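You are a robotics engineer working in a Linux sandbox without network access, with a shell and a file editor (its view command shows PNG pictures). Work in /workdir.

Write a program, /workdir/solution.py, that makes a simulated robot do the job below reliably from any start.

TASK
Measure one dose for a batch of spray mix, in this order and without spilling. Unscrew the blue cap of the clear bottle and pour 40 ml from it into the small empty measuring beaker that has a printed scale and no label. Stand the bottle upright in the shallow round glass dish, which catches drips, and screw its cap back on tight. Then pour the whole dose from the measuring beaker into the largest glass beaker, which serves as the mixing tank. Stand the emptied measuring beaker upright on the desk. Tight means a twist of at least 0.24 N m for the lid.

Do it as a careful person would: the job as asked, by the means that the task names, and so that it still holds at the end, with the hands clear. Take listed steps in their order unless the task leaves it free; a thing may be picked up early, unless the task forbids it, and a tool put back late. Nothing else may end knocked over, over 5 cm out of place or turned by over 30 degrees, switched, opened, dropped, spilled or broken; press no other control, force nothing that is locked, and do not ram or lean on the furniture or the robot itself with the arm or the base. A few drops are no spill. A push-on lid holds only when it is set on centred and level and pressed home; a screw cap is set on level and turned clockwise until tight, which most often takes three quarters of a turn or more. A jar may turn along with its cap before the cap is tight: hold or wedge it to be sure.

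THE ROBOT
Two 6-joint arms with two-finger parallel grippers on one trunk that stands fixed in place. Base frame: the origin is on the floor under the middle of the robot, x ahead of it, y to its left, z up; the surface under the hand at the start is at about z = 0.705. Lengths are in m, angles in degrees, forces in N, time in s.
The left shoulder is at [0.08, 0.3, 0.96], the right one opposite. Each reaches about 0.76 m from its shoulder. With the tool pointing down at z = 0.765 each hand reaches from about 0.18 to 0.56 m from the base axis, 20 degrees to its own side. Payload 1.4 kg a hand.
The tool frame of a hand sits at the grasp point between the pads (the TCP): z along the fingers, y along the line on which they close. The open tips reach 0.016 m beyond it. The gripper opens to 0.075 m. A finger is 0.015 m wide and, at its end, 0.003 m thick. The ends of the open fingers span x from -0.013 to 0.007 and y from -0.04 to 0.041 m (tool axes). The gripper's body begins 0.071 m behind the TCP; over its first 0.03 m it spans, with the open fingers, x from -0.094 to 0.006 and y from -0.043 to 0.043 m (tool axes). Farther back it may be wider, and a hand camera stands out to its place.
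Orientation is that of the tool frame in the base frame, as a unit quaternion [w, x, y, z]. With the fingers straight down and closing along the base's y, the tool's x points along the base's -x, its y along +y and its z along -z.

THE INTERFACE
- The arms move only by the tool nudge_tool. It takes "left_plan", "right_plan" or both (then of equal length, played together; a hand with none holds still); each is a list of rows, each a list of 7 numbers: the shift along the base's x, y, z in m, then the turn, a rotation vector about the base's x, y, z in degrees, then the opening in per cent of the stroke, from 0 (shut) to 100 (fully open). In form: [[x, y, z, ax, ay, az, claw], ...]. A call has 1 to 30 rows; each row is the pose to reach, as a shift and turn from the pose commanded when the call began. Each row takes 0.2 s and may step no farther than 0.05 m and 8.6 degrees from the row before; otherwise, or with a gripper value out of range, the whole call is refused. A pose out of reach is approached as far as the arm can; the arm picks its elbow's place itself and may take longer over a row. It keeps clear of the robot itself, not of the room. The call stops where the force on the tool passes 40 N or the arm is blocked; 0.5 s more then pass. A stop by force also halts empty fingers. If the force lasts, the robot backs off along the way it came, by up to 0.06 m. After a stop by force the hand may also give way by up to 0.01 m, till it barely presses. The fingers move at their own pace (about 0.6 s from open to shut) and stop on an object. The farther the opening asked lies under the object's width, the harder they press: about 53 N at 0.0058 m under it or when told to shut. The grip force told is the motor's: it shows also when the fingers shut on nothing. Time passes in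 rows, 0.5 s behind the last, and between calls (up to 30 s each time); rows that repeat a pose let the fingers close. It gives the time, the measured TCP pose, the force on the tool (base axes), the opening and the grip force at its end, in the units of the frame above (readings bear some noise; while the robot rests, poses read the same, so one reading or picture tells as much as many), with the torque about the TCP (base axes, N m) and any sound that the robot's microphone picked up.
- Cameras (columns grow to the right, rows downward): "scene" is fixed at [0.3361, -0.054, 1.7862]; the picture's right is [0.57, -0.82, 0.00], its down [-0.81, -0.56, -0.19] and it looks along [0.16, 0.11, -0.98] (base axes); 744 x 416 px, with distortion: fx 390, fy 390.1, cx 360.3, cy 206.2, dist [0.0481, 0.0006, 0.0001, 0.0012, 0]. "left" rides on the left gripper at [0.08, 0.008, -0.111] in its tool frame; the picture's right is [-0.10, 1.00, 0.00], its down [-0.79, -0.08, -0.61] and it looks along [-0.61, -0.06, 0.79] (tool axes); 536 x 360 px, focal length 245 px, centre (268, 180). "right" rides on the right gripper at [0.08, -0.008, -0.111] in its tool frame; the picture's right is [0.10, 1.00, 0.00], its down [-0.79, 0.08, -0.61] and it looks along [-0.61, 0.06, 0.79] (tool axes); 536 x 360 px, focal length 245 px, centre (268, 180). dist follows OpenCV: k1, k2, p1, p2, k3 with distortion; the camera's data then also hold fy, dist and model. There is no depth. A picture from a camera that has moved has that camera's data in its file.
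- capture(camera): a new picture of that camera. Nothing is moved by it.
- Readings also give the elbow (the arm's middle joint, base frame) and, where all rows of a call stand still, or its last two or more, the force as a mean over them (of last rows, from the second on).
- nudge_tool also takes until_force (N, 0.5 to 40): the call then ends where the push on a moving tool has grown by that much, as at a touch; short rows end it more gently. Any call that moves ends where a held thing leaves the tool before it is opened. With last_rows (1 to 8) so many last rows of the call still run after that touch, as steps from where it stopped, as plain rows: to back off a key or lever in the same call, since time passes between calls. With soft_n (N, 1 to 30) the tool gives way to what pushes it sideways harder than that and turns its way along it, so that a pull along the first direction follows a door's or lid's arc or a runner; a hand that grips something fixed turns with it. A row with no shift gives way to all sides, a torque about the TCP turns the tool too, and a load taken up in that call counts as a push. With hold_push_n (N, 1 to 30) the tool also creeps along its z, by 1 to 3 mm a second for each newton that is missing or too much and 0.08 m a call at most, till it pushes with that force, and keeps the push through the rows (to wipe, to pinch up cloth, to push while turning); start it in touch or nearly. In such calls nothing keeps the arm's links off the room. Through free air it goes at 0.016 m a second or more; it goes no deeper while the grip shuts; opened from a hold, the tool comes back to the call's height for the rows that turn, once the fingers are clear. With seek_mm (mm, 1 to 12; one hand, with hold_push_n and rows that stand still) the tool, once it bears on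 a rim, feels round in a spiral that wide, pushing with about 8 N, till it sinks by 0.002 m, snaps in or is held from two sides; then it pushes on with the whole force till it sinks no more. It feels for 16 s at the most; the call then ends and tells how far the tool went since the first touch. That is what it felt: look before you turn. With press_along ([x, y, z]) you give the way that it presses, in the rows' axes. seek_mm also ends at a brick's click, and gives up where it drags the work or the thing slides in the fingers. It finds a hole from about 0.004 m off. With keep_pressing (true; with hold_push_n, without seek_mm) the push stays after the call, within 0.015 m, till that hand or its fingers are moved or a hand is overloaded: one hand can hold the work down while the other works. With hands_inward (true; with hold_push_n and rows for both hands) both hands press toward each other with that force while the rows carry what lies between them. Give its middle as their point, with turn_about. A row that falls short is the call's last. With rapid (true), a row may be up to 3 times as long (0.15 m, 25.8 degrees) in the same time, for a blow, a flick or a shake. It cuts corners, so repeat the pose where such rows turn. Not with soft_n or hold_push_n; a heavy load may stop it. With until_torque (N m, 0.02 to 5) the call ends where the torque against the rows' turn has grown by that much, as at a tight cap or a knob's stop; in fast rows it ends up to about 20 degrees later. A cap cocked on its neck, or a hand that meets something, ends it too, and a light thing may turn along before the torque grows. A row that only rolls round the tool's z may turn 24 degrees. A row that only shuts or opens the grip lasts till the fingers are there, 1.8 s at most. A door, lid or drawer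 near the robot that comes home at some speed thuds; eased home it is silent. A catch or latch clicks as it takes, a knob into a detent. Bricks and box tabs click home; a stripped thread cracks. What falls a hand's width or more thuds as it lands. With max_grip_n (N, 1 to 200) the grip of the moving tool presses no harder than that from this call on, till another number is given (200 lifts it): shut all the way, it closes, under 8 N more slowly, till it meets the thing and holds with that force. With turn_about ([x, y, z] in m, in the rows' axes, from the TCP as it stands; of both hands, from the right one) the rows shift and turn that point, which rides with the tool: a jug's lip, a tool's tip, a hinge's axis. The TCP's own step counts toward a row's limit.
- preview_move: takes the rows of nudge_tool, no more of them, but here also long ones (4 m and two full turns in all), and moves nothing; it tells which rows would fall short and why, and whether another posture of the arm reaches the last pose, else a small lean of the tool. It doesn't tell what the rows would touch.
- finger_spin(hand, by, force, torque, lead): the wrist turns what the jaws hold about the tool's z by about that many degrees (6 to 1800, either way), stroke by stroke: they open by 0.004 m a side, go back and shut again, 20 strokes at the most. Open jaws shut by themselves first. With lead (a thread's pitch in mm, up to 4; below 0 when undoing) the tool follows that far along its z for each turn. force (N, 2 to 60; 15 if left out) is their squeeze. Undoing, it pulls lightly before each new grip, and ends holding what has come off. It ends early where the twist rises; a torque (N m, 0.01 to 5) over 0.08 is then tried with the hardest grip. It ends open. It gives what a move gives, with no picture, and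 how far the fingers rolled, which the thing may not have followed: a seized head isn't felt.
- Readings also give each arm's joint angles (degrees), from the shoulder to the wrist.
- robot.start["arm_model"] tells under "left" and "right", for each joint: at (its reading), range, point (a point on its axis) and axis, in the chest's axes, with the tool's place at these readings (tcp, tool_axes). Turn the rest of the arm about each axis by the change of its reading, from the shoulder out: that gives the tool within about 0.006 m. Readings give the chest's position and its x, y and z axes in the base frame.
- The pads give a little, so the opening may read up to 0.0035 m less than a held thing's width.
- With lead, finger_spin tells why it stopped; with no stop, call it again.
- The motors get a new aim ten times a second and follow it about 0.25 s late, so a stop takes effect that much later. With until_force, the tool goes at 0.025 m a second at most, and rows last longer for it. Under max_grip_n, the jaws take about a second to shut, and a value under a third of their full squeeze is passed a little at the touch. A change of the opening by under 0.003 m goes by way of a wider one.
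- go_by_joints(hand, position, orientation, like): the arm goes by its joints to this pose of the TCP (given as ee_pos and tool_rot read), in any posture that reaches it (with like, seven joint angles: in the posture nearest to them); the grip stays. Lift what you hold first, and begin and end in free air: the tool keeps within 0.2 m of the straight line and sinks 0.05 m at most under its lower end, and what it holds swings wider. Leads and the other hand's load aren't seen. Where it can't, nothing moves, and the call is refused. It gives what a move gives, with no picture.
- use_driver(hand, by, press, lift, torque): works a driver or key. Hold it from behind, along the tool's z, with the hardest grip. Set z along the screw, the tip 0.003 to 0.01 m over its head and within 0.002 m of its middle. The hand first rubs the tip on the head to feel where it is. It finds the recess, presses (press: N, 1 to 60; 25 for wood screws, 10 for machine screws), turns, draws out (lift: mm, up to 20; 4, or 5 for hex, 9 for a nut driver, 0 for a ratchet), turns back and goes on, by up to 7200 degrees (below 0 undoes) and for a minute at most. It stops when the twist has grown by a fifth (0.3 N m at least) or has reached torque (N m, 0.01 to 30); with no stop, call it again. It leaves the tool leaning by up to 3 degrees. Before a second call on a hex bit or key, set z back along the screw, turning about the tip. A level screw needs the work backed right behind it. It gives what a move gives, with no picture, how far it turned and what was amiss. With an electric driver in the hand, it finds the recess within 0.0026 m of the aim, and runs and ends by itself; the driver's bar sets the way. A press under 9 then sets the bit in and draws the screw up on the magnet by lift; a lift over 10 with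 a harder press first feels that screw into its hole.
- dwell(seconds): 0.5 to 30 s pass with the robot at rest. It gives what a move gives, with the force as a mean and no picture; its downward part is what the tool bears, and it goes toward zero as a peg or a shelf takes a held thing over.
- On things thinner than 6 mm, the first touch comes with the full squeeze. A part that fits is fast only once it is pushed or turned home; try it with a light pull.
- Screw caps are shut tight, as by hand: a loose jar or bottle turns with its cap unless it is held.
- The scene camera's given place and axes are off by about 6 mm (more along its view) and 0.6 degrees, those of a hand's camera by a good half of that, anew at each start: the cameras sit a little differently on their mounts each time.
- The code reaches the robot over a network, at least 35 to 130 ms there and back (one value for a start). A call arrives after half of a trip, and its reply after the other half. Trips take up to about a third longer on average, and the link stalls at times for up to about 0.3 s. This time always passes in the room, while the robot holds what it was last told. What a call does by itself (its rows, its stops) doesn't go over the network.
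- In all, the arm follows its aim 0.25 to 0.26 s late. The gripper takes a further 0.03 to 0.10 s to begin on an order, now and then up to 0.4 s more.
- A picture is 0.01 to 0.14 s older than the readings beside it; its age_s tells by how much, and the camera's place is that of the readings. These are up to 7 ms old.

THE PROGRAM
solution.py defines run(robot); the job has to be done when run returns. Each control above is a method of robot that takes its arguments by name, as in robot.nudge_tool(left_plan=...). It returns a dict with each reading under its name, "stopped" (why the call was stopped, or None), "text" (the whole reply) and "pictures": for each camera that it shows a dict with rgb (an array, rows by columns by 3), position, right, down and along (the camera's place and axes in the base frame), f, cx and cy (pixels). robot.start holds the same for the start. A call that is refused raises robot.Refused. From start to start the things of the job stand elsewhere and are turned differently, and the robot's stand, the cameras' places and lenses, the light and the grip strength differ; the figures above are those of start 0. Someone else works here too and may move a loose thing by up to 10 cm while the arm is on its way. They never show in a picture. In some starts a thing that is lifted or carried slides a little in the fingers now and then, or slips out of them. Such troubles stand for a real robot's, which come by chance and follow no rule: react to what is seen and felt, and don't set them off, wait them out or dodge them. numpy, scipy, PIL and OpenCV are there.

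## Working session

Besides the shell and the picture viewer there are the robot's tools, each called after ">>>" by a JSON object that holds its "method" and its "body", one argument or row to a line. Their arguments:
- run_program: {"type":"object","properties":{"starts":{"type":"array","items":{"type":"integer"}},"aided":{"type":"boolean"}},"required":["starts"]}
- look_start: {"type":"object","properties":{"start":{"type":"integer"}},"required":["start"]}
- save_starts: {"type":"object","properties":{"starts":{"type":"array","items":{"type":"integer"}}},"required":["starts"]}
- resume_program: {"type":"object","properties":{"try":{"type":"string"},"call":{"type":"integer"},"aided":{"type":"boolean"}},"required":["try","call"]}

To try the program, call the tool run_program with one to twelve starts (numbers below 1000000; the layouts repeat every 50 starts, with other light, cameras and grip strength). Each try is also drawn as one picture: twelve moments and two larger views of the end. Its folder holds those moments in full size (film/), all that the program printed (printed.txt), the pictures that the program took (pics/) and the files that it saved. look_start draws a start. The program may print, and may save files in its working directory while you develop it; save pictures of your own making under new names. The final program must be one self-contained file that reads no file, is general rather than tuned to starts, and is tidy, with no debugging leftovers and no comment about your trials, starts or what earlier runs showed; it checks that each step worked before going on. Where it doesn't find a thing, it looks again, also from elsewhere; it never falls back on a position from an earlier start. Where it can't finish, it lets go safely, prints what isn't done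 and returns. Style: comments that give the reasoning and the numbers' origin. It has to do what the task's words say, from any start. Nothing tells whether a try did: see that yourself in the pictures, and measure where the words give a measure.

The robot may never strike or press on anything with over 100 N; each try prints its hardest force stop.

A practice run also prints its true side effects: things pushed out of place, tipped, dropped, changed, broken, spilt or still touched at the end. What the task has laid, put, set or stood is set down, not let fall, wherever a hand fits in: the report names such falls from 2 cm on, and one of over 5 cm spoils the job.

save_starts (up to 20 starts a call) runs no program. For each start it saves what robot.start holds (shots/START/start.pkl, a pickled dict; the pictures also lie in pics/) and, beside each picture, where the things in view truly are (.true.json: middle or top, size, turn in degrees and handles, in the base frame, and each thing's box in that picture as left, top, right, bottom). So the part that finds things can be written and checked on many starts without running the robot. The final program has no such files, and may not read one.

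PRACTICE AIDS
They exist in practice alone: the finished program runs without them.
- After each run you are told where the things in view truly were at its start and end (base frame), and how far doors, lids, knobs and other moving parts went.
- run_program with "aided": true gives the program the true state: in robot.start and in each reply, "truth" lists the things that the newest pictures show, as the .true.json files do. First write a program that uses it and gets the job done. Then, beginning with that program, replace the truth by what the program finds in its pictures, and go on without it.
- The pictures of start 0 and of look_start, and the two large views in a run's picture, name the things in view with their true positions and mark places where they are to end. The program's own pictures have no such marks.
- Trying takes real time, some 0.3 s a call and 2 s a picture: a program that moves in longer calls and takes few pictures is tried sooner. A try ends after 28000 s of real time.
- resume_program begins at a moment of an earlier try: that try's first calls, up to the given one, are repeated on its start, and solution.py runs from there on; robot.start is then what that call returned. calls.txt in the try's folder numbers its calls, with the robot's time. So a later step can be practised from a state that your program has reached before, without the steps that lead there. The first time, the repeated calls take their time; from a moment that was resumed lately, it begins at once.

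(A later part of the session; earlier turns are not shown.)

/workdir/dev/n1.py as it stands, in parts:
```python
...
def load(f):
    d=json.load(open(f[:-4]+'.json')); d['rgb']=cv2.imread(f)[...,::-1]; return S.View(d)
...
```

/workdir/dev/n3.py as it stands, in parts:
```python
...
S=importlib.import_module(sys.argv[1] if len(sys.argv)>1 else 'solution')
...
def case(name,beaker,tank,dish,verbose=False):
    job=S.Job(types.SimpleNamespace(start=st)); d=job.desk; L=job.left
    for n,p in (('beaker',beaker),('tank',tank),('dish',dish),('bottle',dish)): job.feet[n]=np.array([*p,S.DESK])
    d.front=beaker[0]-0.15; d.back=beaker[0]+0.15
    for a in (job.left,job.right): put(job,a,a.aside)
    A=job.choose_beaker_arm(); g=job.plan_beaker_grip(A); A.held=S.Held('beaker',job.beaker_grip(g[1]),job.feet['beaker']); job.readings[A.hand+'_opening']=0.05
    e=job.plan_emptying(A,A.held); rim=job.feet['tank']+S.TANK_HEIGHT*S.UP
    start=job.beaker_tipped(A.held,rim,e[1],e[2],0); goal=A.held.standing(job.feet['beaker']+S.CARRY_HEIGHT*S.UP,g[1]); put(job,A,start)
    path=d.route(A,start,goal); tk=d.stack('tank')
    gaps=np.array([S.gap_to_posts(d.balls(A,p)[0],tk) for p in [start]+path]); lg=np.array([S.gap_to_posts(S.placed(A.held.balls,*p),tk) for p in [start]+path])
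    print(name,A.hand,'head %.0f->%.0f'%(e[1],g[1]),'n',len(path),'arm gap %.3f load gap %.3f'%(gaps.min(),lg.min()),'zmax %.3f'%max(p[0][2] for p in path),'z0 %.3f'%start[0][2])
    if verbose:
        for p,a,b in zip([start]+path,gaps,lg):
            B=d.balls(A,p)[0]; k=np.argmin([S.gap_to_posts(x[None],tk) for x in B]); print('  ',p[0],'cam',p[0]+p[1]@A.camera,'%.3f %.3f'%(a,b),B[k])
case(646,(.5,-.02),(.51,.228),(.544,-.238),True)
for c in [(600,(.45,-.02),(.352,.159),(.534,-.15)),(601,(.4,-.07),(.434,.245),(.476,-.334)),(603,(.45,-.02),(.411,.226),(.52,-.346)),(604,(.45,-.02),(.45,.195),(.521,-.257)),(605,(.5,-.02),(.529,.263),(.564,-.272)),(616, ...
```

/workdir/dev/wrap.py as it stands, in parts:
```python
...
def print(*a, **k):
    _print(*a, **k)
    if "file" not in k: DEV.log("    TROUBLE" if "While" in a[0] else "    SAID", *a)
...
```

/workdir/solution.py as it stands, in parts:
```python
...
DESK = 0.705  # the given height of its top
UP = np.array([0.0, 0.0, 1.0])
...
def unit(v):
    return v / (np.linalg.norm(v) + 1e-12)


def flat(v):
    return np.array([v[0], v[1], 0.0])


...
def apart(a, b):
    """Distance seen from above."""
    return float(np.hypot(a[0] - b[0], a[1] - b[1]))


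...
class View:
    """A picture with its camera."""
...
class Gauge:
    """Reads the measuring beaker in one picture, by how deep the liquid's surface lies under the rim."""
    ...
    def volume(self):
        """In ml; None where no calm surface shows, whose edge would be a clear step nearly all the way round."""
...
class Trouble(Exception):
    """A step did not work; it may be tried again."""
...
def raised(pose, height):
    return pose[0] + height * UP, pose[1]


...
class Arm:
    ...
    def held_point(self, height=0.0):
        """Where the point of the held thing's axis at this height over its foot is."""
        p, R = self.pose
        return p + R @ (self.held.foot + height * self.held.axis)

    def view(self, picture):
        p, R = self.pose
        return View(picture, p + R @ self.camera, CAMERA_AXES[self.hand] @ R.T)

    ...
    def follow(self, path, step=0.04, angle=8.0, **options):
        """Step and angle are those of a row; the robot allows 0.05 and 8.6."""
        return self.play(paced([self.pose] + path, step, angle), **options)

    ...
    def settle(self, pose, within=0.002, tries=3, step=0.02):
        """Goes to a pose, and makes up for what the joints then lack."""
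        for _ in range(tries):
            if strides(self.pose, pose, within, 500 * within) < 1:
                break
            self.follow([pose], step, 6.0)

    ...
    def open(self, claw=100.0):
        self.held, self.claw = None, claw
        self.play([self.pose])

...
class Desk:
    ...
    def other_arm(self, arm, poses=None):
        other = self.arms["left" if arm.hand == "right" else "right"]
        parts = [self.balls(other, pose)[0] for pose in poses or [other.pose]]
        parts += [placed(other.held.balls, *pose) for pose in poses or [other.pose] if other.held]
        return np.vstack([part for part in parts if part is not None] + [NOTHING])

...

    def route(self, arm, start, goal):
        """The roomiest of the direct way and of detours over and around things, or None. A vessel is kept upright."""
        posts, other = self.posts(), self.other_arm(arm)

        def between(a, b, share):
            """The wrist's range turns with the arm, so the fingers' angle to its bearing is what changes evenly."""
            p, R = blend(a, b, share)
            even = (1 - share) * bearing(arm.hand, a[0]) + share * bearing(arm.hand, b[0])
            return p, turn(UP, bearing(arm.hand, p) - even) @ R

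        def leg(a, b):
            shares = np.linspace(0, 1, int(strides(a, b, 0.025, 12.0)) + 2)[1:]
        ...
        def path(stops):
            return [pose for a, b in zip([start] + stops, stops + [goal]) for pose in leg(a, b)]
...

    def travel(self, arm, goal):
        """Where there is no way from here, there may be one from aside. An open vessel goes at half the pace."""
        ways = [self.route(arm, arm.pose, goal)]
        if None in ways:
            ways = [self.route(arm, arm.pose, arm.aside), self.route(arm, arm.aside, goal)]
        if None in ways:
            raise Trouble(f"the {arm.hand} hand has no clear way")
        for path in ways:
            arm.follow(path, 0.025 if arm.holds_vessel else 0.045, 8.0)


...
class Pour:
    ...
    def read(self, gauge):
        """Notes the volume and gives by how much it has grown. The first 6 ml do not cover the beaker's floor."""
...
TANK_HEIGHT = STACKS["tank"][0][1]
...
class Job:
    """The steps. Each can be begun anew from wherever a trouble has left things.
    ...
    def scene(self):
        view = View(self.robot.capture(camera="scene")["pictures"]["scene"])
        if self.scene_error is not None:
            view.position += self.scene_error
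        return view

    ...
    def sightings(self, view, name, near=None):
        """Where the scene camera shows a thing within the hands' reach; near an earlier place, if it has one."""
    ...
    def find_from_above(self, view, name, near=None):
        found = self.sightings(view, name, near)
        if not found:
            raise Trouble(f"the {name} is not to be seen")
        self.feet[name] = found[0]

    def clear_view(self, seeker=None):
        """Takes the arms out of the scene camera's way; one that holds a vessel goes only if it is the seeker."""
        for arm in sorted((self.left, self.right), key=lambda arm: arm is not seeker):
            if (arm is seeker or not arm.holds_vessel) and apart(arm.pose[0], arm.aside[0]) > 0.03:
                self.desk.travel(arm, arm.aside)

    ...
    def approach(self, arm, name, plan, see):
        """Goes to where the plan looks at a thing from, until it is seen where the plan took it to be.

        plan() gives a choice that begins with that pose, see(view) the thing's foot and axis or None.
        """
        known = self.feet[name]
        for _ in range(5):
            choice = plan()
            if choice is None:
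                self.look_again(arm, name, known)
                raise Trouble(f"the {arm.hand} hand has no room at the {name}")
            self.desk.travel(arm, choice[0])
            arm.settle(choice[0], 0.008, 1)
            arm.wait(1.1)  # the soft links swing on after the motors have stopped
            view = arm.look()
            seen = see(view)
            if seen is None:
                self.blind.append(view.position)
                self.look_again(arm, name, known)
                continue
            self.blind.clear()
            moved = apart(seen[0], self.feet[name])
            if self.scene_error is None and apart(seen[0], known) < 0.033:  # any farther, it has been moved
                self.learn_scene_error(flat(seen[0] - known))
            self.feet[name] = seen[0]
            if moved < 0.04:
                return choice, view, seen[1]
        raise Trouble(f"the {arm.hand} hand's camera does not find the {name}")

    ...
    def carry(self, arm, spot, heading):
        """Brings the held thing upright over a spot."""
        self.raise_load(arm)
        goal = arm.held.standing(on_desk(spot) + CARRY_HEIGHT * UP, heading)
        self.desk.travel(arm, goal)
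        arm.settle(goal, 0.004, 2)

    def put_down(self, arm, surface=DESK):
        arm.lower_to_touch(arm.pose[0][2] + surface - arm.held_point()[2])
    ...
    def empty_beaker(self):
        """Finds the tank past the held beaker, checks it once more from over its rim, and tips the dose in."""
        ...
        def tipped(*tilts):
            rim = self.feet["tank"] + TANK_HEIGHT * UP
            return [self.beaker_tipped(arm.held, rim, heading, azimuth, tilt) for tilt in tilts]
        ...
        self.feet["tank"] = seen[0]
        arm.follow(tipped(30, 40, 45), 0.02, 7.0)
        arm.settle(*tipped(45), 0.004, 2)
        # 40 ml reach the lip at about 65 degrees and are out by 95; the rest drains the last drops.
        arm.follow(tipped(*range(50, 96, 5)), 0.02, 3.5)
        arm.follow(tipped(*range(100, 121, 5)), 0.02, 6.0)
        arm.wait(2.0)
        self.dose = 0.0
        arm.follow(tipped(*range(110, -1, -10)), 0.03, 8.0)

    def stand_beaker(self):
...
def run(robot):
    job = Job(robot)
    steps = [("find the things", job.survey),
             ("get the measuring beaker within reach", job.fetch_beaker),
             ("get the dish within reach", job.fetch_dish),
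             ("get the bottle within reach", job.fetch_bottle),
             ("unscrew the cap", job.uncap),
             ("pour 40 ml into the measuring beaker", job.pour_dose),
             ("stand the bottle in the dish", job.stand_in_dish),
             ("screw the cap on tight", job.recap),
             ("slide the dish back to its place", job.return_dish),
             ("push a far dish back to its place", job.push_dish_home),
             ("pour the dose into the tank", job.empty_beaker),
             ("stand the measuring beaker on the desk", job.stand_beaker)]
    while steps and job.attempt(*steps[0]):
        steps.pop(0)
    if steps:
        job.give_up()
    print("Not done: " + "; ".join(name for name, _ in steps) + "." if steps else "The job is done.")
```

```bash
cd /workdir; cp -r src src_bak16; cat > /tmp/e16.py <<'E'
import glob
def sub(old,new):
    hits=[f for f in glob.glob('/workdir/src/p*.py') if old in open(f).read()]
    assert len(hits)==1 and open(hits[0]).read().count(old)==1,(old,hits)
    s=open(hits[0]).read(); open(hits[0],'w').write(s.replace(old,new))
sub('''    def route(self, arm, start, goal):
        """The roomiest of the direct way and of detours over and around things, or None. A vessel is kept upright."""
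        posts, other = self.posts(), self.other_arm(arm)
''','''    def route(self, arm, start, goal, headroom=0.0):
        """The roomiest of the direct way and of detours over and around things, or None. A vessel is kept upright."""
        posts, other = self.posts() + [0.0, 0.0, 0.0, headroom], self.other_arm(arm)
''')
sub('''    def travel(self, arm, goal):
''','''    def travel(self, arm, goal, headroom=0.0):
''')
sub('''        ways = [self.route(arm, arm.pose, goal)]
        if None in ways:
''','''        ways = [self.route(arm, arm.pose, goal, headroom) or self.route(arm, arm.pose, goal)]
        if None in ways:
''')
sub('''        self.desk.travel(arm, goal)
        arm.settle(goal, 0.004, 2)

    def put_down''','''        # Coming down from over the tank, the load may hang low by its slide in the fingers and the arm's sag.
        self.desk.travel(arm, goal, headroom=0.025 * (arm.held_point()[2] > DESK + TANK_HEIGHT))
        arm.settle(goal, 0.004, 2)

    def put_down''')
sub('''        arm.follow(tipped(*range(110, -1, -10)), 0.03, 8.0)
''','''        # As it is righted it rises by 4 cm, so that its foot stays clear of the rim even if it has slid.
        arm.follow([raised(*tipped(tilt), 0.04 * (1 - tilt / 120)) for tilt in range(110, -1, -10)], 0.03, 8.0)
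''')
sub('''        if seen is None:
            self.find_from_above(self.scene(), "beaker", self.feet["beaker"])
        elif (Gauge(view, seen[0] + Gauge.RIM_HEIGHT * UP, seen[1]).volume() or 0.0) > 8:
            self.empty_beaker()
            raise Trouble("the measuring beaker was not empty")
''','''        to_tank, to_beaker = (unit(flat(self.feet[name] - view.position)) for name in ("tank", "beaker"))
        readable = to_tank @ to_beaker < np.cos(np.radians(18))  # else the tank's liquid shows through the beaker
        if seen is None:
            self.find_from_above(self.scene(), "beaker", self.feet["beaker"])
        elif readable and (Gauge(view, seen[0] + Gauge.RIM_HEIGHT * UP, seen[1]).volume() or 0.0) > 8:
            self.empty_beaker()
            raise Trouble("the measuring beaker was not empty")

    def check_tank(self):
        """With the hands out of the way, the scene camera has to show the tank upright in its place."""
        self.clear_view()
        place = self.feet["tank"]
        if not any(apart(foot, place) < 0.05 for foot in self.sightings(self.scene(), "tank", place)):
            raise Trouble("the tank is not to be seen upright where it stood")
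''')
sub('''             ("stand the measuring beaker on the desk", job.stand_beaker)]''','''             ("stand the measuring beaker on the desk", job.stand_beaker),
             ("leave the tank standing", job.check_tank)]''')
E
python /tmp/e16.py && cat src/p1_*.py src/p2_*.py src/p3_*.py src/p3b_*.py src/p4_*.py > solution.py && python -m py_compile solution.py && awk 'length>120' solution.py; diff dev/clean_032.py solution.py | wc -l
sed -i 's/^    start=job.beaker_tipped(A.held,rim,e\[1\],e\[2\],0);/    sp=min(d.balls(A,S.raised(job.beaker_tipped(A.held,rim,e[1],e[2],t),0.04*(1-t\/120)),0.055)[1] for t in range(110,-1,-10)); print("spare %.3f"%sp,end=" "); start=S.raised(job.beaker_tipped(A.held,rim,e[1],e[2],0),0.04);/; s/d.route(A,start,goal)/d.route(A,start,goal,0.025)/; s/,(.544,-.238),True)/,(.544,-.238))/' dev/n3.py
echo "for c in [(627,(.4,-.02),(.352,.087),(.508,-.092)),(631,(.45,-.02),(.441,.075),(.536,-.224)),(609,(.5,-.07),(.414,.041),(.615,-.163)),(649,(.45,.03),(.502,.304),(.46,-.277)),(608,(.4,.03),(.353,.24),(.457,-.304))]: case(*c)" >> dev/n3.py
cat > dev/n4.py <<'E'
import sys,glob,json,pickle,types,cv2,numpy as np
sys.path.insert(0,'/workdir')
import solution as S
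from multiprocessing import Pool
st=pickle.load(open('/workdir/shots/0/start.pkl','rb'))
T={'032_start600':(.352,.159),'032_start601':(.434,.245),'032_start602':(.373,.081),'032_start603':(.411,.226),'032_start604':(.45,.195),'032_start605':(.529,.263),'032_start606':(.368,.189),'032_start607':(.512,.293),'032_start608':(.353,.24),'032_start609':(.414,.041),'032_start610':(.372,.196),'032_start611':(.429,.184),'033_start616':(.561,.191),'033_start621':(.392,.152),'033_start648':(.516,.28),'033_start646':(.51,.228)}
def one(r):
    d=json.load(open('/workdir/runs/%s/pics/000_scene.json'%r)); d['rgb']=cv2.imread(sorted(glob.glob('/workdir/runs/%s/film/*.png'%r))[-1])[...,::-1]
    job=S.Job(types.SimpleNamespace(start=st)); job.desk.hides=lambda *a:False; p=np.array([*T[r],S.DESK]); job.feet['tank']=p
    return r,d['rgb'].shape,[round(S.apart(f,p),3) for f in job.sightings(S.View(d),'tank',p)]
if __name__=='__main__':
    with Pool(4) as p:
        for o in p.map(one,list(T)): print(*o)
E
timeout 40 python dev/n3.py; timeout 60 python dev/n4.py; head -c 1500 dev/k1.py
```

```text
46
spare 0.032 646 left head -69->-36 n 20 arm gap 0.093 load gap 0.064 zmax 0.940 z0 0.940
spare 0.093 600 left head -86->-29 n 18 arm gap 0.035 load gap 0.064 zmax 0.940 z0 0.940
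spare 0.069 601 left head -68->-47 n 22 arm gap 0.090 load gap 0.064 zmax 0.940 z0 0.940
spare 0.078 603 left head 48->-39 n 18 arm gap 0.094 load gap 0.064 zmax 0.940 z0 0.940
spare 0.057 604 left head 45->-39 n 16 arm gap 0.089 load gap 0.064 zmax 0.940 z0 0.940
spare 0.019 605 left head -80->-36 n 21 arm gap 0.090 load gap 0.064 zmax 0.940 z0 0.940
spare 0.033 616 left head -57->-32 n 17 arm gap 0.066 load gap 0.064 zmax 0.940 z0 0.940
spare 0.051 637 left head 44->-39 n 16 arm gap 0.089 load gap 0.064 zmax 0.940 z0 0.940
spare 0.032 648 left head -63->-36 n 22 arm gap 0.095 load gap 0.064 zmax 0.940 z0 0.940
spare 0.067 602 left head -95->31 n 19 arm gap 0.026 load gap 0.050 zmax 0.940 z0 0.940
spare 0.077 627 left head -96->37 n 20 arm gap 0.031 load gap 0.042 zmax 0.940 z0 0.940
spare 0.022 631 right head -0->86 n 16 arm gap 0.027 load gap 0.018 zmax 0.943 z0 0.940
spare 0.040 609 left head 24->20 n 13 arm gap 0.030 load gap 0.045 zmax 0.940 z0 0.940
spare 0.039 649 left head 61->-35 n 18 arm gap 0.100 load gap 0.064 zmax 0.940 z0 0.940
spare 0.104 608 left head -72->-38 n 18 arm gap 0.060 load gap 0.064 zmax 0.940 z0 0.940
032_start600 (400, 640, 3) []
032_start601 (400, 640, 3) []
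032_start602 (400, 640, 3) []
032_start603 (400, 640, 3) []
032_start604 (400, 640, 3) []
032_start605 (400, 640, 3) []
032_start606 (400, 640, 3) []
032_start607 (400, 640, 3) []
032_start608 (400, 640, 3) []
032_start609 (400, 640, 3) []
032_start610 (400, 640, 3) []
032_start611 (400, 640, 3) []
033_start616 (400, 640, 3) []
033_start621 (400, 640, 3) []
033_start648 (400, 640, 3) []
033_start646 (400, 640, 3) []
import sys,re;a=sys.argv[1:];sys.argv=['x']
from mock import *
import mock
S=pickle.load(open('seen.pk','rb'));by={}
for s,o in S.items(): by[s%50 if s%50!=44 else s]=(s,o)
for k in sorted(by)[int(a[0])::2]:
    s,(T,az,fr)=by[k];txt,info=one(T,az=az)
    r=[round(1000*l[1]) for l in LOG if l[0]=='route' and l[1] is not None and l[1]<.015]
    print(s,txt,re.sub(r'c\d+ p\d+ ','',info),r or '','FETCH' if any('fetch' in l[0] or 'far' in l[0] for l in LOG) else '',flush=True)
```

```bash
cd /workdir; python - <<'E'
s=open('dev/n4.py').read()
s=s.replace("    job=S.Job","    h,w=cv2.imread('/workdir/runs/%s/pics/000_scene.png'%r).shape[:2]; k=min(640/w,400/h); W,H=round(w*k),round(h*k); x,y=(640-W)//2,(400-H)//2; d['rgb']=cv2.resize(np.ascontiguousarray(d['rgb'][y:y+H,x:x+W]),(w,h),interpolation=cv2.INTER_CUBIC)\n    job=S.Job")
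open('dev/n4.py','w').write(s)
E
timeout 60 python dev/n4.py; sed -n 1,200p dev/mock.py | cut -c1-170 | grep -n "steps\|solution\|stand_beaker\|def one\|sightings\|def travel\|route" ; cd dev; (timeout 45 python k1.py 0 > a.txt 2>&1 & timeout 45 python k1.py 1 > b.txt 2>&1; wait); cut -c1-150 a.txt b.txt
```

```text
032_start600 (416, 744, 3) [0.005, 0.004]
032_start601 (416, 744, 3) [0.006]
032_start602 (416, 744, 3) [0.004, 0.005]
032_start603 (416, 744, 3) [0.006, 0.006, 0.007]
032_start604 (416, 744, 3) [0.013]
032_start605 (416, 744, 3) [0.011, 0.01]
032_start606 (416, 744, 3) [0.007, 0.008]
032_start607 (416, 744, 3) [0.0, 0.002]
032_start608 (416, 744, 3) [0.003, 0.001]
032_start609 (416, 744, 3) [0.005]
032_start610 (416, 744, 3) [0.011, 0.012]
032_start611 (416, 744, 3) [0.006, 0.007, 0.007]
033_start616 (416, 744, 3) [0.007, 0.008]
033_start621 (416, 744, 3) [0.011]
033_start648 (416, 744, 3) [0.012, 0.009]
033_start646 (416, 744, 3) []
80:Job.find_from_above=ffa;Job.sightings=lambda s,v,name,near=None: [] if near is None else [M.T[name].copy()]
88:def one(T0,T=None,verbose=False,az=0):
151 39.9 ml.   dv0.17 t294 cpu7 spare15 S50 W(0.32,-0.20) drag0.21 find_station:19 plan_emptying:18  
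153 39.9 ml.   dv0.17 t299 cpu6 spare8 S50 W(0.36,-0.14) drag0.27 find_station:19 plan_emptying:18  
105 39.9 ml.   dv0.17 t296 cpu5 spare4 S50 W(0.42,-0.12) drag0.22 plan_pour:17 plan_emptying:18 take_bottle.plan:19  
157 39.9 ml.   dv0.14 t295 cpu6 spare7 S50 W(0.38,-0.15) drag0.17 plan_emptying:18  
159 39.9 ml.   dv0.17 t308 cpu5 spare5 S32 W(0.40,-0.16) drag0.20 plan_pour:16 find_station:16 plan_beaker_grip:17 plan_emptying:16 withdraw:17 choose
111 39.9 ml.   dv0.17 t300 cpu4 spare11 S50 W(0.36,-0.16) drag0.20 find_station:18 plan_emptying:18  
163 39.9 ml.   dv0.17 t287 cpu5 spare8 S50 W(0.40,-0.14) drag0.12 plan_emptying:18  
166 39.9 ml.   dv0.17 t288 cpu6 spare-7 S50 W(0.40,-0.14) drag0.15 plan_pour:11 plan_emptying:11 choose_beaker_arm:16  
52 39.9 ml.   dv0.17 t289 cpu6 spare10 S50 W(0.40,-0.14) drag0.14 plan_beaker_grip:13 plan_emptying:14 choose_beaker_arm:13  
104 39.9 ml.   dv0.17 t289 cpu6 spare13 S50 W(0.40,-0.14) drag0.19 plan_emptying:18 take_bottle.plan:18  
106 39.9 ml.   dv0.17 t298 cpu7 spare18 S50 W(0.40,-0.14) drag0.23 plan_emptying:18  
158 39.9 ml.   dv0.14 t290 cpu12 spare7 S50 W(0.40,-0.14) drag0.18 plan_emptying:18  
110 39.9 ml.   dv0.17 t292 cpu5 spare11 S50 W(0.40,-0.14) drag0.17 plan_emptying:18  
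162 39.9 ml.   dv0.17 t291 cpu4 spare5 S50 W(0.40,-0.14) drag0.15 plan_pour:18 plan_emptying:18  
```

```bash
cd /workdir; cp solution.py dev/clean_034.py
```

```text
(no output)
```

>>> {"method": "run_program", "body": {
  "starts": [694,696,681,662,713,714,715,717,718,719,720]
}}

```text
start 694: the program ran to its end; ended at 572 s after 452 calls; force stops 1, the hardest at 44 N; side effects: none; picture: runs/034_start694/film.png
truly, at the start (base frame, m): working methanol bottle middle [0.671, -0.349, 0.771], turned -46.0 degrees; one hundred millilitre beaker middle [0.615, -0.12, 0.741], turned -45.0 degrees; petri dish middle [0.753, -0.179, 0.712], turned -25.0 degrees; large beaker middle [0.406, -0.01, 0.768], turned 4.0 degrees; preparation desk middle [0.548, 0.301, 0.354], turned -45.0 degrees; solvent beaker middle [0.361, 0.389, 0.741], turned -45.0 degrees; white bench wipe middle [0.513, 0.255, 0.708], its own corners [[0.413, 0.252, 0.708], [0.514, 0.159, 0.71], [0.61, 0.257, 0.708], [0.509, 0.35, 0.71]], 100% lying open; lid middle [0.671, -0.349, 0.833], turned -46.0 degrees; red-capped sample vial middle [0.601, 0.134, 0.725], turned -65.0 degrees; sample vial middle [0.629, 0.163, 0.725], turned -27.0 degrees; crimper jaw middle [0.467, 0.608, 0.838], slid to -0.0 (shut 0.0, open 0.027); sample vial middle [0.643, 0.148, 0.725], turned -40.0 degrees; green-capped standard vial middle [0.629, 0.106, 0.725], turned -56.0 degrees; solvent dispenser middle [0.649, 0.466, 0.835], turned -45.0 degrees; sample vial middle [0.658, 0.134, 0.725], turned -53.0 degrees; dispenser plunger middle [0.672, 0.488, 1.007], slid to -0.0 (shut 0.0, open 0.028)
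truly, at the end (base frame, m): working methanol bottle middle [0.751, -0.177, 0.775], turned 27.0 degrees; one hundred millilitre beaker middle [0.284, 0.195, 0.741], turned 33.0 degrees; petri dish middle [0.748, -0.171, 0.712], turned -31.0 degrees; large beaker middle [0.406, -0.01, 0.768], turned 4.0 degrees; preparation desk middle [0.548, 0.301, 0.354], turned -45.0 degrees; headspace vial middle [0.269, 0.535, 0.747], turned -62.0 degrees; solvent beaker middle [0.361, 0.389, 0.741], turned -45.0 degrees; headspace rack middle [0.205, 0.573, 0.722], turned -45.0 degrees; crimper jaw middle [0.467, 0.608, 0.838], slid to -0.0 (shut 0.0, open 0.027); block temperature dial middle [0.277, 0.701, 0.752], turned to 0.0 degrees (shut 0.0, open 120.0); white bench wipe middle [0.513, 0.255, 0.708], its own corners [[0.413, 0.252, 0.708], [0.514, 0.159, 0.71], [0.61, 0.257, 0.708], [0.509, 0.35, 0.71]], 100% lying open; bench crimper middle [0.502, 0.643, 0.81], turned -45.0 degrees
truly, parts that move: crimper jaw slides from 0 (shut) to 27 (open) mm: -0 at the start, -0 to -0 on the way, -0 at the end; dispenser plunger slides from 0 (shut) to 28 (open) mm: -0 at the start, -0 to -0 on the way, -0 at the end; block temperature dial turns from 0 (shut) to 120 (open) degrees: 0 at the start, 0 to 0 on the way, 0 at the end
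The measuring beaker holds 44.2 ml.
While trying to leave the tank standing: the tank is not to be seen upright where it stood
The job is done.

start 696: the program ran to its end; ended at 396 s after 341 calls; force stops 0; side effects: none; picture: runs/034_start696/film.png
truly, at the start (base frame, m): working methanol bottle middle [0.472, -0.127, 0.771], turned -77.0 degrees; one hundred millilitre beaker middle [0.5, -0.02, 0.741], turned -90.0 degrees; petri dish middle [0.538, -0.25, 0.712], turned -151.0 degrees; large beaker middle [0.51, 0.228, 0.768], turned -154.0 degrees; preparation desk middle [0.75, 0.325, 0.354], turned -90.0 degrees; lid middle [0.472, -0.127, 0.833], turned -77.0 degrees; red-capped sample vial middle [0.67, 0.17, 0.725], turned -110.0 degrees; white bench wipe middle [0.694, 0.318, 0.708], its own corners [[0.62, 0.386, 0.708], [0.626, 0.249, 0.71], [0.764, 0.25, 0.708], [0.757, 0.388, 0.71]], 100% lying open; green-capped standard vial middle [0.67, 0.13, 0.725], turned -101.0 degrees; blank data disc middle [0.71, -0.25, 0.706], turned -107.0 degrees; sample vial middle [0.71, 0.17, 0.725], turned -72.0 degrees; white-capped blank vial middle [0.67, 0.09, 0.725], turned -74.0 degrees; sample vial middle [0.71, 0.15, 0.725], turned -85.0 degrees; solvent beaker middle [0.68, 0.52, 0.741], turned -90.0 degrees; sample vial middle [0.71, 0.13, 0.725], turned -98.0 degrees; vial rack of the day middle [0.69, 0.1, 0.714], turned -90.0 degrees
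truly, at the end (base frame, m): working methanol bottle middle [0.537, -0.246, 0.775], turned -90.0 degrees; one hundred millilitre beaker middle [0.5, -0.028, 0.741], turned -94.0 degrees; petri dish middle [0.538, -0.239, 0.712], turned -143.0 degrees; large beaker middle [0.51, 0.228, 0.768], turned -154.0 degrees; preparation desk middle [0.75, 0.325, 0.354], turned -90.0 degrees; lid middle [0.537, -0.246, 0.837], turned -104.0 degrees
truly, parts that move: timer min key slides from 0 (shut) to 2 (open) mm: -0 at the start, -0 to -0 on the way, -0 at the end; timer start key slides from 0 (shut) to 2 (open) mm: -0 at the start, -0 to -0 on the way, -0 at the end; timer clear key slides from 0 (shut) to 2 (open) mm: -0 at the start, -0 to -0 on the way, -0 at the end; sniffer switch turns from -7 (shut) to 7 (open) degrees: -7 at the start, -7 to -7 on the way, -7 at the end
The measuring beaker holds 39.3 ml.
The job is done.

start 681: the program ran to its end; ended at 391 s after 334 calls; force stops 0; side effects: none; picture: runs/034_start681/film.png
truly, at the start (base frame, m): working methanol bottle middle [0.366, -0.33, 0.771], turned -11.0 degrees; one hundred millilitre beaker middle [0.45, -0.02, 0.741], turned -90.0 degrees; petri dish middle [0.536, -0.224, 0.712], turned -90.0 degrees; large beaker middle [0.441, 0.075, 0.768], turned 94.0 degrees; preparation desk middle [0.7, 0.325, 0.354], turned -90.0 degrees; lid middle [0.366, -0.33, 0.833], turned -11.0 degrees; red-capped sample vial middle [0.62, 0.17, 0.725], turned -110.0 degrees; white bench wipe middle [0.644, 0.318, 0.708], its own corners [[0.57, 0.386, 0.708], [0.576, 0.249, 0.71], [0.714, 0.25, 0.708], [0.707, 0.388, 0.71]], 100% lying open; blank data disc middle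 [0.66, -0.25, 0.706], turned -107.0 degrees; green-capped standard vial middle [0.62, 0.13, 0.725], turned -101.0 degrees; sample vial middle [0.66, 0.17, 0.725], turned -72.0 degrees; sample vial middle [0.66, 0.15, 0.725], turned -85.0 degrees; white-capped blank vial middle [0.62, 0.09, 0.725], turned -74.0 degrees; sample vial middle [0.66, 0.13, 0.725], turned -98.0 degrees; solvent beaker middle [0.63, 0.52, 0.741], turned -90.0 degrees; vial rack of the day middle [0.64, 0.1, 0.714], turned -90.0 degrees
truly, at the end (base frame, m): working methanol bottle middle [0.541, -0.211, 0.775], turned 1.0 degrees; one hundred millilitre beaker middle [0.451, -0.017, 0.741], turned -91.0 degrees; petri dish middle [0.534, -0.209, 0.712], turned -84.0 degrees; large beaker middle [0.442, 0.075, 0.768], turned 94.0 degrees; preparation desk middle [0.7, 0.325, 0.354], turned -90.0 degrees; lid middle [0.541, -0.211, 0.837], turned 38.0 degrees
truly, parts that move: sniffer switch turns from -7 (shut) to 7 (open) degrees: -7 at the start, -7 to -7 on the way, -7 at the end; timer clear key slides from 0 (shut) to 2 (open) mm: -0 at the start, -0 to -0 on the way, -0 at the end; timer start key slides from 0 (shut) to 2 (open) mm: -0 at the start, -0 to -0 on the way, -0 at the end; timer min key slides from 0 (shut) to 2 (open) mm: -0 at the start, -0 to -0 on the way, -0 at the end
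The measuring beaker holds 40.4 ml.
The job is done.

start 662: the program ran to its end; ended at 395 s after 340 calls; force stops 0; side effects: none; picture: runs/034_start662/film.png
truly, at the start (base frame, m): working methanol bottle middle [0.417, -0.351, 0.771], turned 50.0 degrees; one hundred millilitre beaker middle [0.5, -0.02, 0.741], turned -90.0 degrees; petri dish middle [0.551, -0.127, 0.712], turned 17.0 degrees; large beaker middle [0.515, 0.265, 0.768], turned -86.0 degrees; preparation desk middle [0.75, 0.325, 0.354], turned -90.0 degrees; lid middle [0.417, -0.351, 0.833], turned 50.0 degrees; red-capped sample vial middle [0.67, 0.17, 0.725], turned -110.0 degrees; white bench wipe middle [0.694, 0.318, 0.708], its own corners [[0.62, 0.386, 0.708], [0.626, 0.249, 0.71], [0.764, 0.25, 0.708], [0.757, 0.388, 0.71]], 100% lying open; green-capped standard vial middle [0.67, 0.13, 0.725], turned -101.0 degrees; blank data disc middle [0.71, -0.25, 0.706], turned -107.0 degrees; sample vial middle [0.71, 0.17, 0.725], turned -72.0 degrees; white-capped blank vial middle [0.67, 0.09, 0.725], turned -74.0 degrees; sample vial middle [0.71, 0.15, 0.725], turned -85.0 degrees; sample vial middle [0.71, 0.13, 0.725], turned -98.0 degrees; solvent beaker middle [0.68, 0.52, 0.741], turned -90.0 degrees; vial rack of the day middle [0.69, 0.1, 0.714], turned -90.0 degrees
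truly, at the end (base frame, m): working methanol bottle middle [0.549, -0.12, 0.775], turned 73.0 degrees; one hundred millilitre beaker middle [0.501, -0.023, 0.741], turned -89.0 degrees; petri dish middle [0.544, -0.125, 0.712], turned 19.0 degrees; large beaker middle [0.515, 0.265, 0.768], turned -86.0 degrees; preparation desk middle [0.75, 0.325, 0.354], turned -90.0 degrees
truly, parts that move: sniffer switch turns from -7 (shut) to 7 (open) degrees: -7 at the start, -7 to -7 on the way, -7 at the end; timer min key slides from 0 (shut) to 2 (open) mm: -0 at the start, -0 to -0 on the way, -0 at the end; timer start key slides from 0 (shut) to 2 (open) mm: -0 at the start, -0 to -0 on the way, -0 at the end
The measuring beaker holds 40.6 ml.
While trying to screw the cap on tight: the left hand does not come to rest round the cap
The job is done.

start 713: the program ran to its end; ended at 393 s after 330 calls; force stops 0; side effects: none; picture: runs/034_start713/film.png
truly, at the start (base frame, m): working methanol bottle middle [0.372, -0.325, 0.771], turned 42.0 degrees; one hundred millilitre beaker middle [0.45, -0.02, 0.741], turned -90.0 degrees; petri dish middle [0.515, -0.172, 0.712], turned 63.0 degrees; large beaker middle [0.435, 0.221, 0.768], turned -66.0 degrees; preparation desk middle [0.7, 0.325, 0.354], turned -90.0 degrees; lid middle [0.372, -0.325, 0.833], turned 42.0 degrees; white bench wipe middle [0.644, 0.318, 0.708], its own corners [[0.57, 0.386, 0.708], [0.576, 0.249, 0.71], [0.714, 0.25, 0.708], [0.707, 0.388, 0.71]], 100% lying open; red-capped sample vial middle [0.62, 0.17, 0.725], turned -110.0 degrees; blank data disc middle [0.66, -0.25, 0.706], turned -107.0 degrees; green-capped standard vial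 middle [0.62, 0.13, 0.725], turned -101.0 degrees; sample vial middle [0.66, 0.17, 0.725], turned -72.0 degrees; sample vial middle [0.66, 0.15, 0.725], turned -85.0 degrees; white-capped blank vial middle [0.62, 0.09, 0.725], turned -74.0 degrees; solvent beaker middle [0.63, 0.52, 0.741], turned -90.0 degrees; sample vial middle [0.66, 0.13, 0.725], turned -98.0 degrees; vial rack of the day middle [0.64, 0.1, 0.714], turned -90.0 degrees
truly, at the end (base frame, m): working methanol bottle middle [0.504, -0.159, 0.775], turned 59.0 degrees; one hundred millilitre beaker middle [0.45, -0.024, 0.741], turned -89.0 degrees; petri dish middle [0.497, -0.158, 0.712], turned 57.0 degrees; large beaker middle [0.435, 0.221, 0.768], turned -66.0 degrees; preparation desk middle [0.7, 0.325, 0.354], turned -90.0 degrees; lid middle [0.504, -0.159, 0.837], turned 29.0 degrees
truly, parts that move: sniffer switch turns from -7 (shut) to 7 (open) degrees: -7 at the start, -7 to -7 on the way, -7 at the end; timer clear key slides from 0 (shut) to 2 (open) mm: -0 at the start, -0 to -0 on the way, -0 at the end; timer start key slides from 0 (shut) to 2 (open) mm: -0 at the start, -0 to -0 on the way, -0 at the end; timer min key slides from 0 (shut) to 2 (open) mm: -0 at the start, -0 to -0 on the way, -0 at the end
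The measuring beaker holds 38.6 ml.
The job is done.

start 714: the program ran to its end; ended at 377 s after 334 calls; force stops 0; side effects: none; picture: runs/034_start714/film.png
truly, at the start (base frame, m): working methanol bottle middle [0.362, -0.327, 0.771], turned 51.0 degrees; one hundred millilitre beaker middle [0.4, -0.07, 0.741], turned -90.0 degrees; petri dish middle [0.382, -0.191, 0.712], turned -149.0 degrees; large beaker middle [0.325, 0.169, 0.768], turned -83.0 degrees; preparation desk middle [0.65, 0.275, 0.354], turned -90.0 degrees; lid middle [0.362, -0.327, 0.833], turned 51.0 degrees; white bench wipe middle [0.594, 0.268, 0.708], its own corners [[0.52, 0.336, 0.708], [0.526, 0.199, 0.71], [0.664, 0.2, 0.708], [0.657, 0.338, 0.71]], 100% lying open; blank data disc middle [0.61, -0.3, 0.706], turned -107.0 degrees; solvent beaker middle [0.58, 0.47, 0.741], turned -90.0 degrees; red-capped sample vial middle [0.57, 0.12, 0.725], turned -110.0 degrees; extract beaker middle [0.61, -0.15, 0.735], turned -90.0 degrees; sample vial middle [0.61, 0.12, 0.725], turned -72.0 degrees; green-capped standard vial middle [0.57, 0.08, 0.725], turned -101.0 degrees; sample vial middle [0.61, 0.1, 0.725], turned -85.0 degrees; sample vial middle [0.61, 0.08, 0.725], turned -98.0 degrees; white-capped blank vial middle [0.57, 0.04, 0.725], turned -74.0 degrees
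truly, at the end (base frame, m): working methanol bottle middle [0.396, -0.189, 0.775], turned 90.0 degrees; one hundred millilitre beaker middle [0.405, -0.073, 0.741], turned -87.0 degrees; petri dish middle [0.389, -0.188, 0.712], turned -148.0 degrees; large beaker middle [0.325, 0.169, 0.768], turned -83.0 degrees; preparation desk middle [0.65, 0.275, 0.354], turned -90.0 degrees; lid middle [0.396, -0.189, 0.837], turned 103.0 degrees; solvent beaker middle [0.58, 0.47, 0.741], turned -90.0 degrees
truly, parts that move: sniffer switch turns from -7 (shut) to 7 (open) degrees: -7 at the start, -7 to -7 on the way, -7 at the end; timer clear key slides from 0 (shut) to 2 (open) mm: -0 at the start, -0 to -0 on the way, -0 at the end; timer start key slides from 0 (shut) to 2 (open) mm: -0 at the start, -0 to -0 on the way, -0 at the end; timer min key slides from 0 (shut) to 2 (open) mm: -0 at the start, -0 to -0 on the way, -0 at the end
While trying to unscrew the cap: the bottle slipped out of the right hand
The measuring beaker holds 39.3 ml.
The job is done.

start 715: the program ran to its end; ended at 416 s after 356 calls; force stops 0; side effects: none; picture: runs/034_start715/film.png
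truly, at the start (base frame, m): working methanol bottle middle [0.485, -0.369, 0.771], turned 87.0 degrees; one hundred millilitre beaker middle [0.45, -0.07, 0.741], turned -90.0 degrees; petri dish middle [0.519, -0.224, 0.712], turned -18.0 degrees; large beaker middle [0.435, 0.23, 0.768], turned 83.0 degrees; preparation desk middle [0.7, 0.275, 0.354], turned -90.0 degrees; white bench wipe middle [0.644, 0.268, 0.708], its own corners [[0.57, 0.336, 0.708], [0.576, 0.199, 0.71], [0.714, 0.2, 0.708], [0.707, 0.338, 0.71]], 100% lying open; lid middle [0.485, -0.369, 0.833], turned 87.0 degrees; solvent beaker middle [0.63, 0.47, 0.741], turned -90.0 degrees; red-capped sample vial middle [0.62, 0.12, 0.725], turned -110.0 degrees; white chromatograph oven door middle [0.357, -0.903, 0.957], turned to 0.0 degrees (shut 0.0, open 100.0); green-capped standard vial middle [0.62, 0.08, 0.725], turned -101.0 degrees; sample vial middle [0.66, 0.12, 0.725], turned -72.0 degrees; sample vial middle [0.66, 0.1, 0.725], turned -85.0 degrees; sample vial middle [0.66, 0.08, 0.725], turned -98.0 degrees; white-capped blank vial middle [0.62, 0.04, 0.725], turned -74.0 degrees; vial rack of the day middle [0.64, 0.05, 0.714], turned -90.0 degrees
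truly, at the end (base frame, m): working methanol bottle middle [0.522, -0.213, 0.775], turned 103.0 degrees; one hundred millilitre beaker middle [0.454, -0.076, 0.741], turned -90.0 degrees; petri dish middle [0.52, -0.207, 0.712], turned -16.0 degrees; large beaker middle [0.435, 0.23, 0.768], turned 83.0 degrees; preparation desk middle [0.7, 0.275, 0.354], turned -90.0 degrees; lid middle [0.522, -0.213, 0.837], turned 142.0 degrees
truly, parts that move: white chromatograph oven door turns from 0 (shut) to 100 (open) degrees: 0 at the start, 0 to 0 on the way, 0 at the end; sniffer switch turns from -7 (shut) to 7 (open) degrees: -7 at the start, -7 to -7 on the way, -7 at the end; timer clear key slides from 0 (shut) to 2 (open) mm: -0 at the start, -0 to -0 on the way, -0 at the end; timer start key slides from 0 (shut) to 2 (open) mm: -0 at the start, -0 to -0 on the way, -0 at the end; timer min key slides from 0 (shut) to 2 (open) mm: -0 at the start, -0 to -0 on the way, -0 at the end
The measuring beaker holds 38.7 ml.
While trying to screw the cap on tight: the left hand does not come to rest round the cap
The job is done.

start 717: the program ran to its end; ended at 393 s after 342 calls; force stops 0; side effects: none; picture: runs/034_start717/film.png
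truly, at the start (base frame, m): working methanol bottle middle [0.338, -0.065, 0.771], turned 126.0 degrees; one hundred millilitre beaker middle [0.45, 0.03, 0.741], turned -90.0 degrees; petri dish middle [0.507, -0.08, 0.712], turned -164.0 degrees; large beaker middle [0.494, 0.334, 0.768], turned -29.0 degrees; preparation desk middle [0.7, 0.375, 0.354], turned -90.0 degrees; lid middle [0.338, -0.065, 0.833], turned 126.0 degrees; red-capped sample vial middle [0.62, 0.22, 0.725], turned -110.0 degrees; green-capped standard vial middle [0.62, 0.18, 0.725], turned -101.0 degrees; white bench wipe middle [0.644, 0.368, 0.708], its own corners [[0.57, 0.436, 0.708], [0.576, 0.299, 0.71], [0.714, 0.3, 0.708], [0.707, 0.438, 0.71]], 100% lying open; sample vial middle [0.66, 0.22, 0.725], turned -72.0 degrees; white-capped blank vial middle [0.62, 0.14, 0.725], turned -74.0 degrees; sample vial middle [0.66, 0.2, 0.725], turned -85.0 degrees; sample vial middle [0.66, 0.18, 0.725], turned -98.0 degrees; blank data disc middle [0.66, -0.2, 0.706], turned -107.0 degrees; vial rack of the day middle [0.64, 0.15, 0.714], turned -90.0 degrees; sample vial middle [0.66, 0.14, 0.725], turned -107.0 degrees
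truly, at the end (base frame, m): working methanol bottle middle [0.499, -0.074, 0.775], turned 110.0 degrees; one hundred millilitre beaker middle [0.45, 0.027, 0.741], turned -90.0 degrees; petri dish middle [0.494, -0.078, 0.712], turned -163.0 degrees; large beaker middle [0.494, 0.334, 0.768], turned -29.0 degrees; preparation desk middle [0.7, 0.375, 0.354], turned -90.0 degrees; white chromatograph oven door middle [0.357, -0.803, 0.957], turned to 0.0 degrees (shut 0.0, open 100.0); lid middle [0.499, -0.074, 0.837], turned 144.0 degrees
truly, parts that move: white chromatograph oven door turns from 0 (shut) to 100 (open) degrees: 0 at the start, 0 to 0 on the way, 0 at the end; timer min key slides from 0 (shut) to 2 (open) mm: -0 at the start, -0 to -0 on the way, -0 at the end; timer start key slides from 0 (shut) to 2 (open) mm: -0 at the start, -0 to -0 on the way, -0 at the end
The measuring beaker holds 38.8 ml.
The job is done.

start 718: the program ran to its end; ended at 379 s after 319 calls; force stops 0; side effects: none; picture: runs/034_start718/film.png
truly, at the start (base frame, m): working methanol bottle middle [0.41, -0.231, 0.771], turned -151.0 degrees; one hundred millilitre beaker middle [0.45, -0.07, 0.741], turned -90.0 degrees; petri dish middle [0.511, -0.421, 0.712], turned 41.0 degrees; large beaker middle [0.368, 0.174, 0.768], turned -142.0 degrees; preparation desk middle [0.7, 0.275, 0.354], turned -90.0 degrees; lid middle [0.41, -0.231, 0.833], turned -151.0 degrees; white bench wipe middle [0.644, 0.268, 0.708], its own corners [[0.57, 0.336, 0.708], [0.576, 0.199, 0.71], [0.714, 0.2, 0.708], [0.707, 0.338, 0.71]], 100% lying open; blank data disc middle [0.66, -0.3, 0.706], turned -107.0 degrees; solvent beaker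 middle [0.63, 0.47, 0.741], turned -90.0 degrees; red-capped sample vial middle [0.62, 0.12, 0.725], turned -110.0 degrees; extract beaker middle [0.66, -0.15, 0.735], turned -90.0 degrees; green-capped standard vial middle [0.62, 0.08, 0.725], turned -101.0 degrees; sample vial middle [0.66, 0.12, 0.725], turned -72.0 degrees; sample vial middle [0.66, 0.1, 0.725], turned -85.0 degrees; sample vial middle [0.66, 0.08, 0.725], turned -98.0 degrees; white-capped blank vial middle [0.62, 0.04, 0.725], turned -74.0 degrees
truly, at the end (base frame, m): working methanol bottle middle [0.518, -0.418, 0.775], turned -176.0 degrees; one hundred millilitre beaker middle [0.455, -0.074, 0.741], turned -85.0 degrees; petri dish middle [0.518, -0.411, 0.712], turned 50.0 degrees; large beaker middle [0.368, 0.174, 0.768], turned -142.0 degrees; preparation desk middle [0.7, 0.275, 0.354], turned -90.0 degrees; lid middle [0.518, -0.418, 0.837], turned -141.0 degrees
truly, parts that move: timer min key slides from 0 (shut) to 2 (open) mm: -0 at the start, -0 to -0 on the way, -0 at the end; timer start key slides from 0 (shut) to 2 (open) mm: -0 at the start, -0 to -0 on the way, -0 at the end; timer clear key slides from 0 (shut) to 2 (open) mm: -0 at the start, -0 to -0 on the way, -0 at the end; sniffer switch turns from -7 (shut) to 7 (open) degrees: -7 at the start, -7 to -7 on the way, -7 at the end
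The measuring beaker holds 40.1 ml.
The job is done.

start 719: the program ran to its end; ended at 395 s after 327 calls; force stops 0; side effects: none; picture: runs/034_start719/film.png
truly, at the start (base frame, m): working methanol bottle middle [0.517, -0.186, 0.771], turned 105.0 degrees; one hundred millilitre beaker middle [0.45, -0.02, 0.741], turned -90.0 degrees; petri dish middle [0.538, -0.36, 0.712], turned 91.0 degrees; large beaker middle [0.475, 0.288, 0.768], turned 53.0 degrees; preparation desk middle [0.7, 0.325, 0.354], turned -90.0 degrees; lid middle [0.517, -0.186, 0.833], turned 105.0 degrees; red-capped sample vial middle [0.62, 0.17, 0.725], turned -110.0 degrees; white bench wipe middle [0.644, 0.318, 0.708], its own corners [[0.57, 0.386, 0.708], [0.576, 0.249, 0.71], [0.714, 0.25, 0.708], [0.707, 0.388, 0.71]], 100% lying open; blank data disc middle [0.66, -0.25, 0.706], turned -107.0 degrees; green-capped standard vial middle [0.62, 0.13, 0.725], turned -101.0 degrees; sample vial middle [0.66, 0.17, 0.725], turned -72.0 degrees; sample vial middle [0.66, 0.15, 0.725], turned -85.0 degrees; white-capped blank vial middle [0.62, 0.09, 0.725], turned -74.0 degrees; sample vial middle [0.66, 0.13, 0.725], turned -98.0 degrees; solvent beaker middle [0.63, 0.52, 0.741], turned -90.0 degrees; vial rack of the day middle [0.64, 0.1, 0.714], turned -90.0 degrees
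truly, at the end (base frame, m): working methanol bottle middle [0.543, -0.349, 0.775], turned 84.0 degrees; one hundred millilitre beaker middle [0.453, -0.021, 0.741], turned -89.0 degrees; petri dish middle [0.54, -0.343, 0.712], turned 93.0 degrees; large beaker middle [0.475, 0.288, 0.768], turned 53.0 degrees; preparation desk middle [0.7, 0.325, 0.354], turned -90.0 degrees; lid middle [0.543, -0.349, 0.837], turned 118.0 degrees
truly, parts that move: timer start key slides from 0 (shut) to 2 (open) mm: -0 at the start, -0 to -0 on the way, -0 at the end; timer min key slides from 0 (shut) to 2 (open) mm: -0 at the start, -0 to -0 on the way, -0 at the end; timer clear key slides from 0 (shut) to 2 (open) mm: -0 at the start, -0 to -0 on the way, -0 at the end; sniffer switch turns from -7 (shut) to 7 (open) degrees: -7 at the start, -7 to -7 on the way, -7 at the end
The measuring beaker holds 40.8 ml.
The job is done.

start 720: the program ran to its end; ended at 377 s after 334 calls; force stops 0; side effects: none; picture: runs/034_start720/film.png
truly, at the start (base frame, m): working methanol bottle middle [0.406, -0.3, 0.771], turned 136.0 degrees; one hundred millilitre beaker middle [0.5, 0.03, 0.741], turned -90.0 degrees; petri dish middle [0.475, -0.179, 0.712], turned 144.0 degrees; large beaker middle [0.48, 0.339, 0.768], turned -2.0 degrees; preparation desk middle [0.75, 0.375, 0.354], turned -90.0 degrees; lid middle [0.406, -0.3, 0.833], turned 136.0 degrees; red-capped sample vial middle [0.67, 0.22, 0.725], turned -110.0 degrees; green-capped standard vial middle [0.67, 0.18, 0.725], turned -101.0 degrees; white bench wipe middle [0.694, 0.368, 0.708], its own corners [[0.62, 0.436, 0.708], [0.626, 0.299, 0.71], [0.764, 0.3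, 0.708], [0.757, 0.438, 0.71]], 100% lying open; white-capped blank vial middle [0.67, 0.14, 0.725], turned -74.0 degrees; sample vial middle [0.71, 0.22, 0.725], turned -72.0 degrees; sample vial middle [0.71, 0.2, 0.725], turned -85.0 degrees; vial rack of the day middle [0.69, 0.15, 0.714], turned -90.0 degrees; sample vial middle [0.71, 0.18, 0.725], turned -98.0 degrees; blank data disc middle [0.71, -0.2, 0.706], turned -107.0 degrees; sample vial middle [0.71, 0.14, 0.725], turned -107.0 degrees
truly, at the end (base frame, m): working methanol bottle middle [0.478, -0.17, 0.775], turned 153.0 degrees; one hundred millilitre beaker middle [0.508, 0.027, 0.741], turned -90.0 degrees; petri dish middle [0.479, -0.163, 0.712], turned 153.0 degrees; large beaker middle [0.48, 0.339, 0.768], turned -2.0 degrees; preparation desk middle [0.75, 0.375, 0.354], turned -90.0 degrees; lid middle [0.478, -0.17, 0.837], turned 130.0 degrees
truly, parts that move: sniffer switch turns from -7 (shut) to 7 (open) degrees: -7 at the start, -7 to -7 on the way, -7 at the end; timer min key slides from 0 (shut) to 2 (open) mm: -0 at the start, -0 to -0 on the way, -0 at the end; label print key slides from 0 (shut) to 2 (open) mm: -0 at the start, -0 to -0 on the way, -0 at the end; label printer switch turns from -7 (shut) to 7 (open) degrees: -7 at the start, -7 to -7 on the way, -7 at the end; timer start key slides from 0 (shut) to 2 (open) mm: -0 at the start, -0 to -0 on the way, -0 at the end; timer clear key slides from 0 (shut) to 2 (open) mm: -0 at the start, -0 to -0 on the way, -0 at the end
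The measuring beaker holds 39.5 ml.
The job is done.
```

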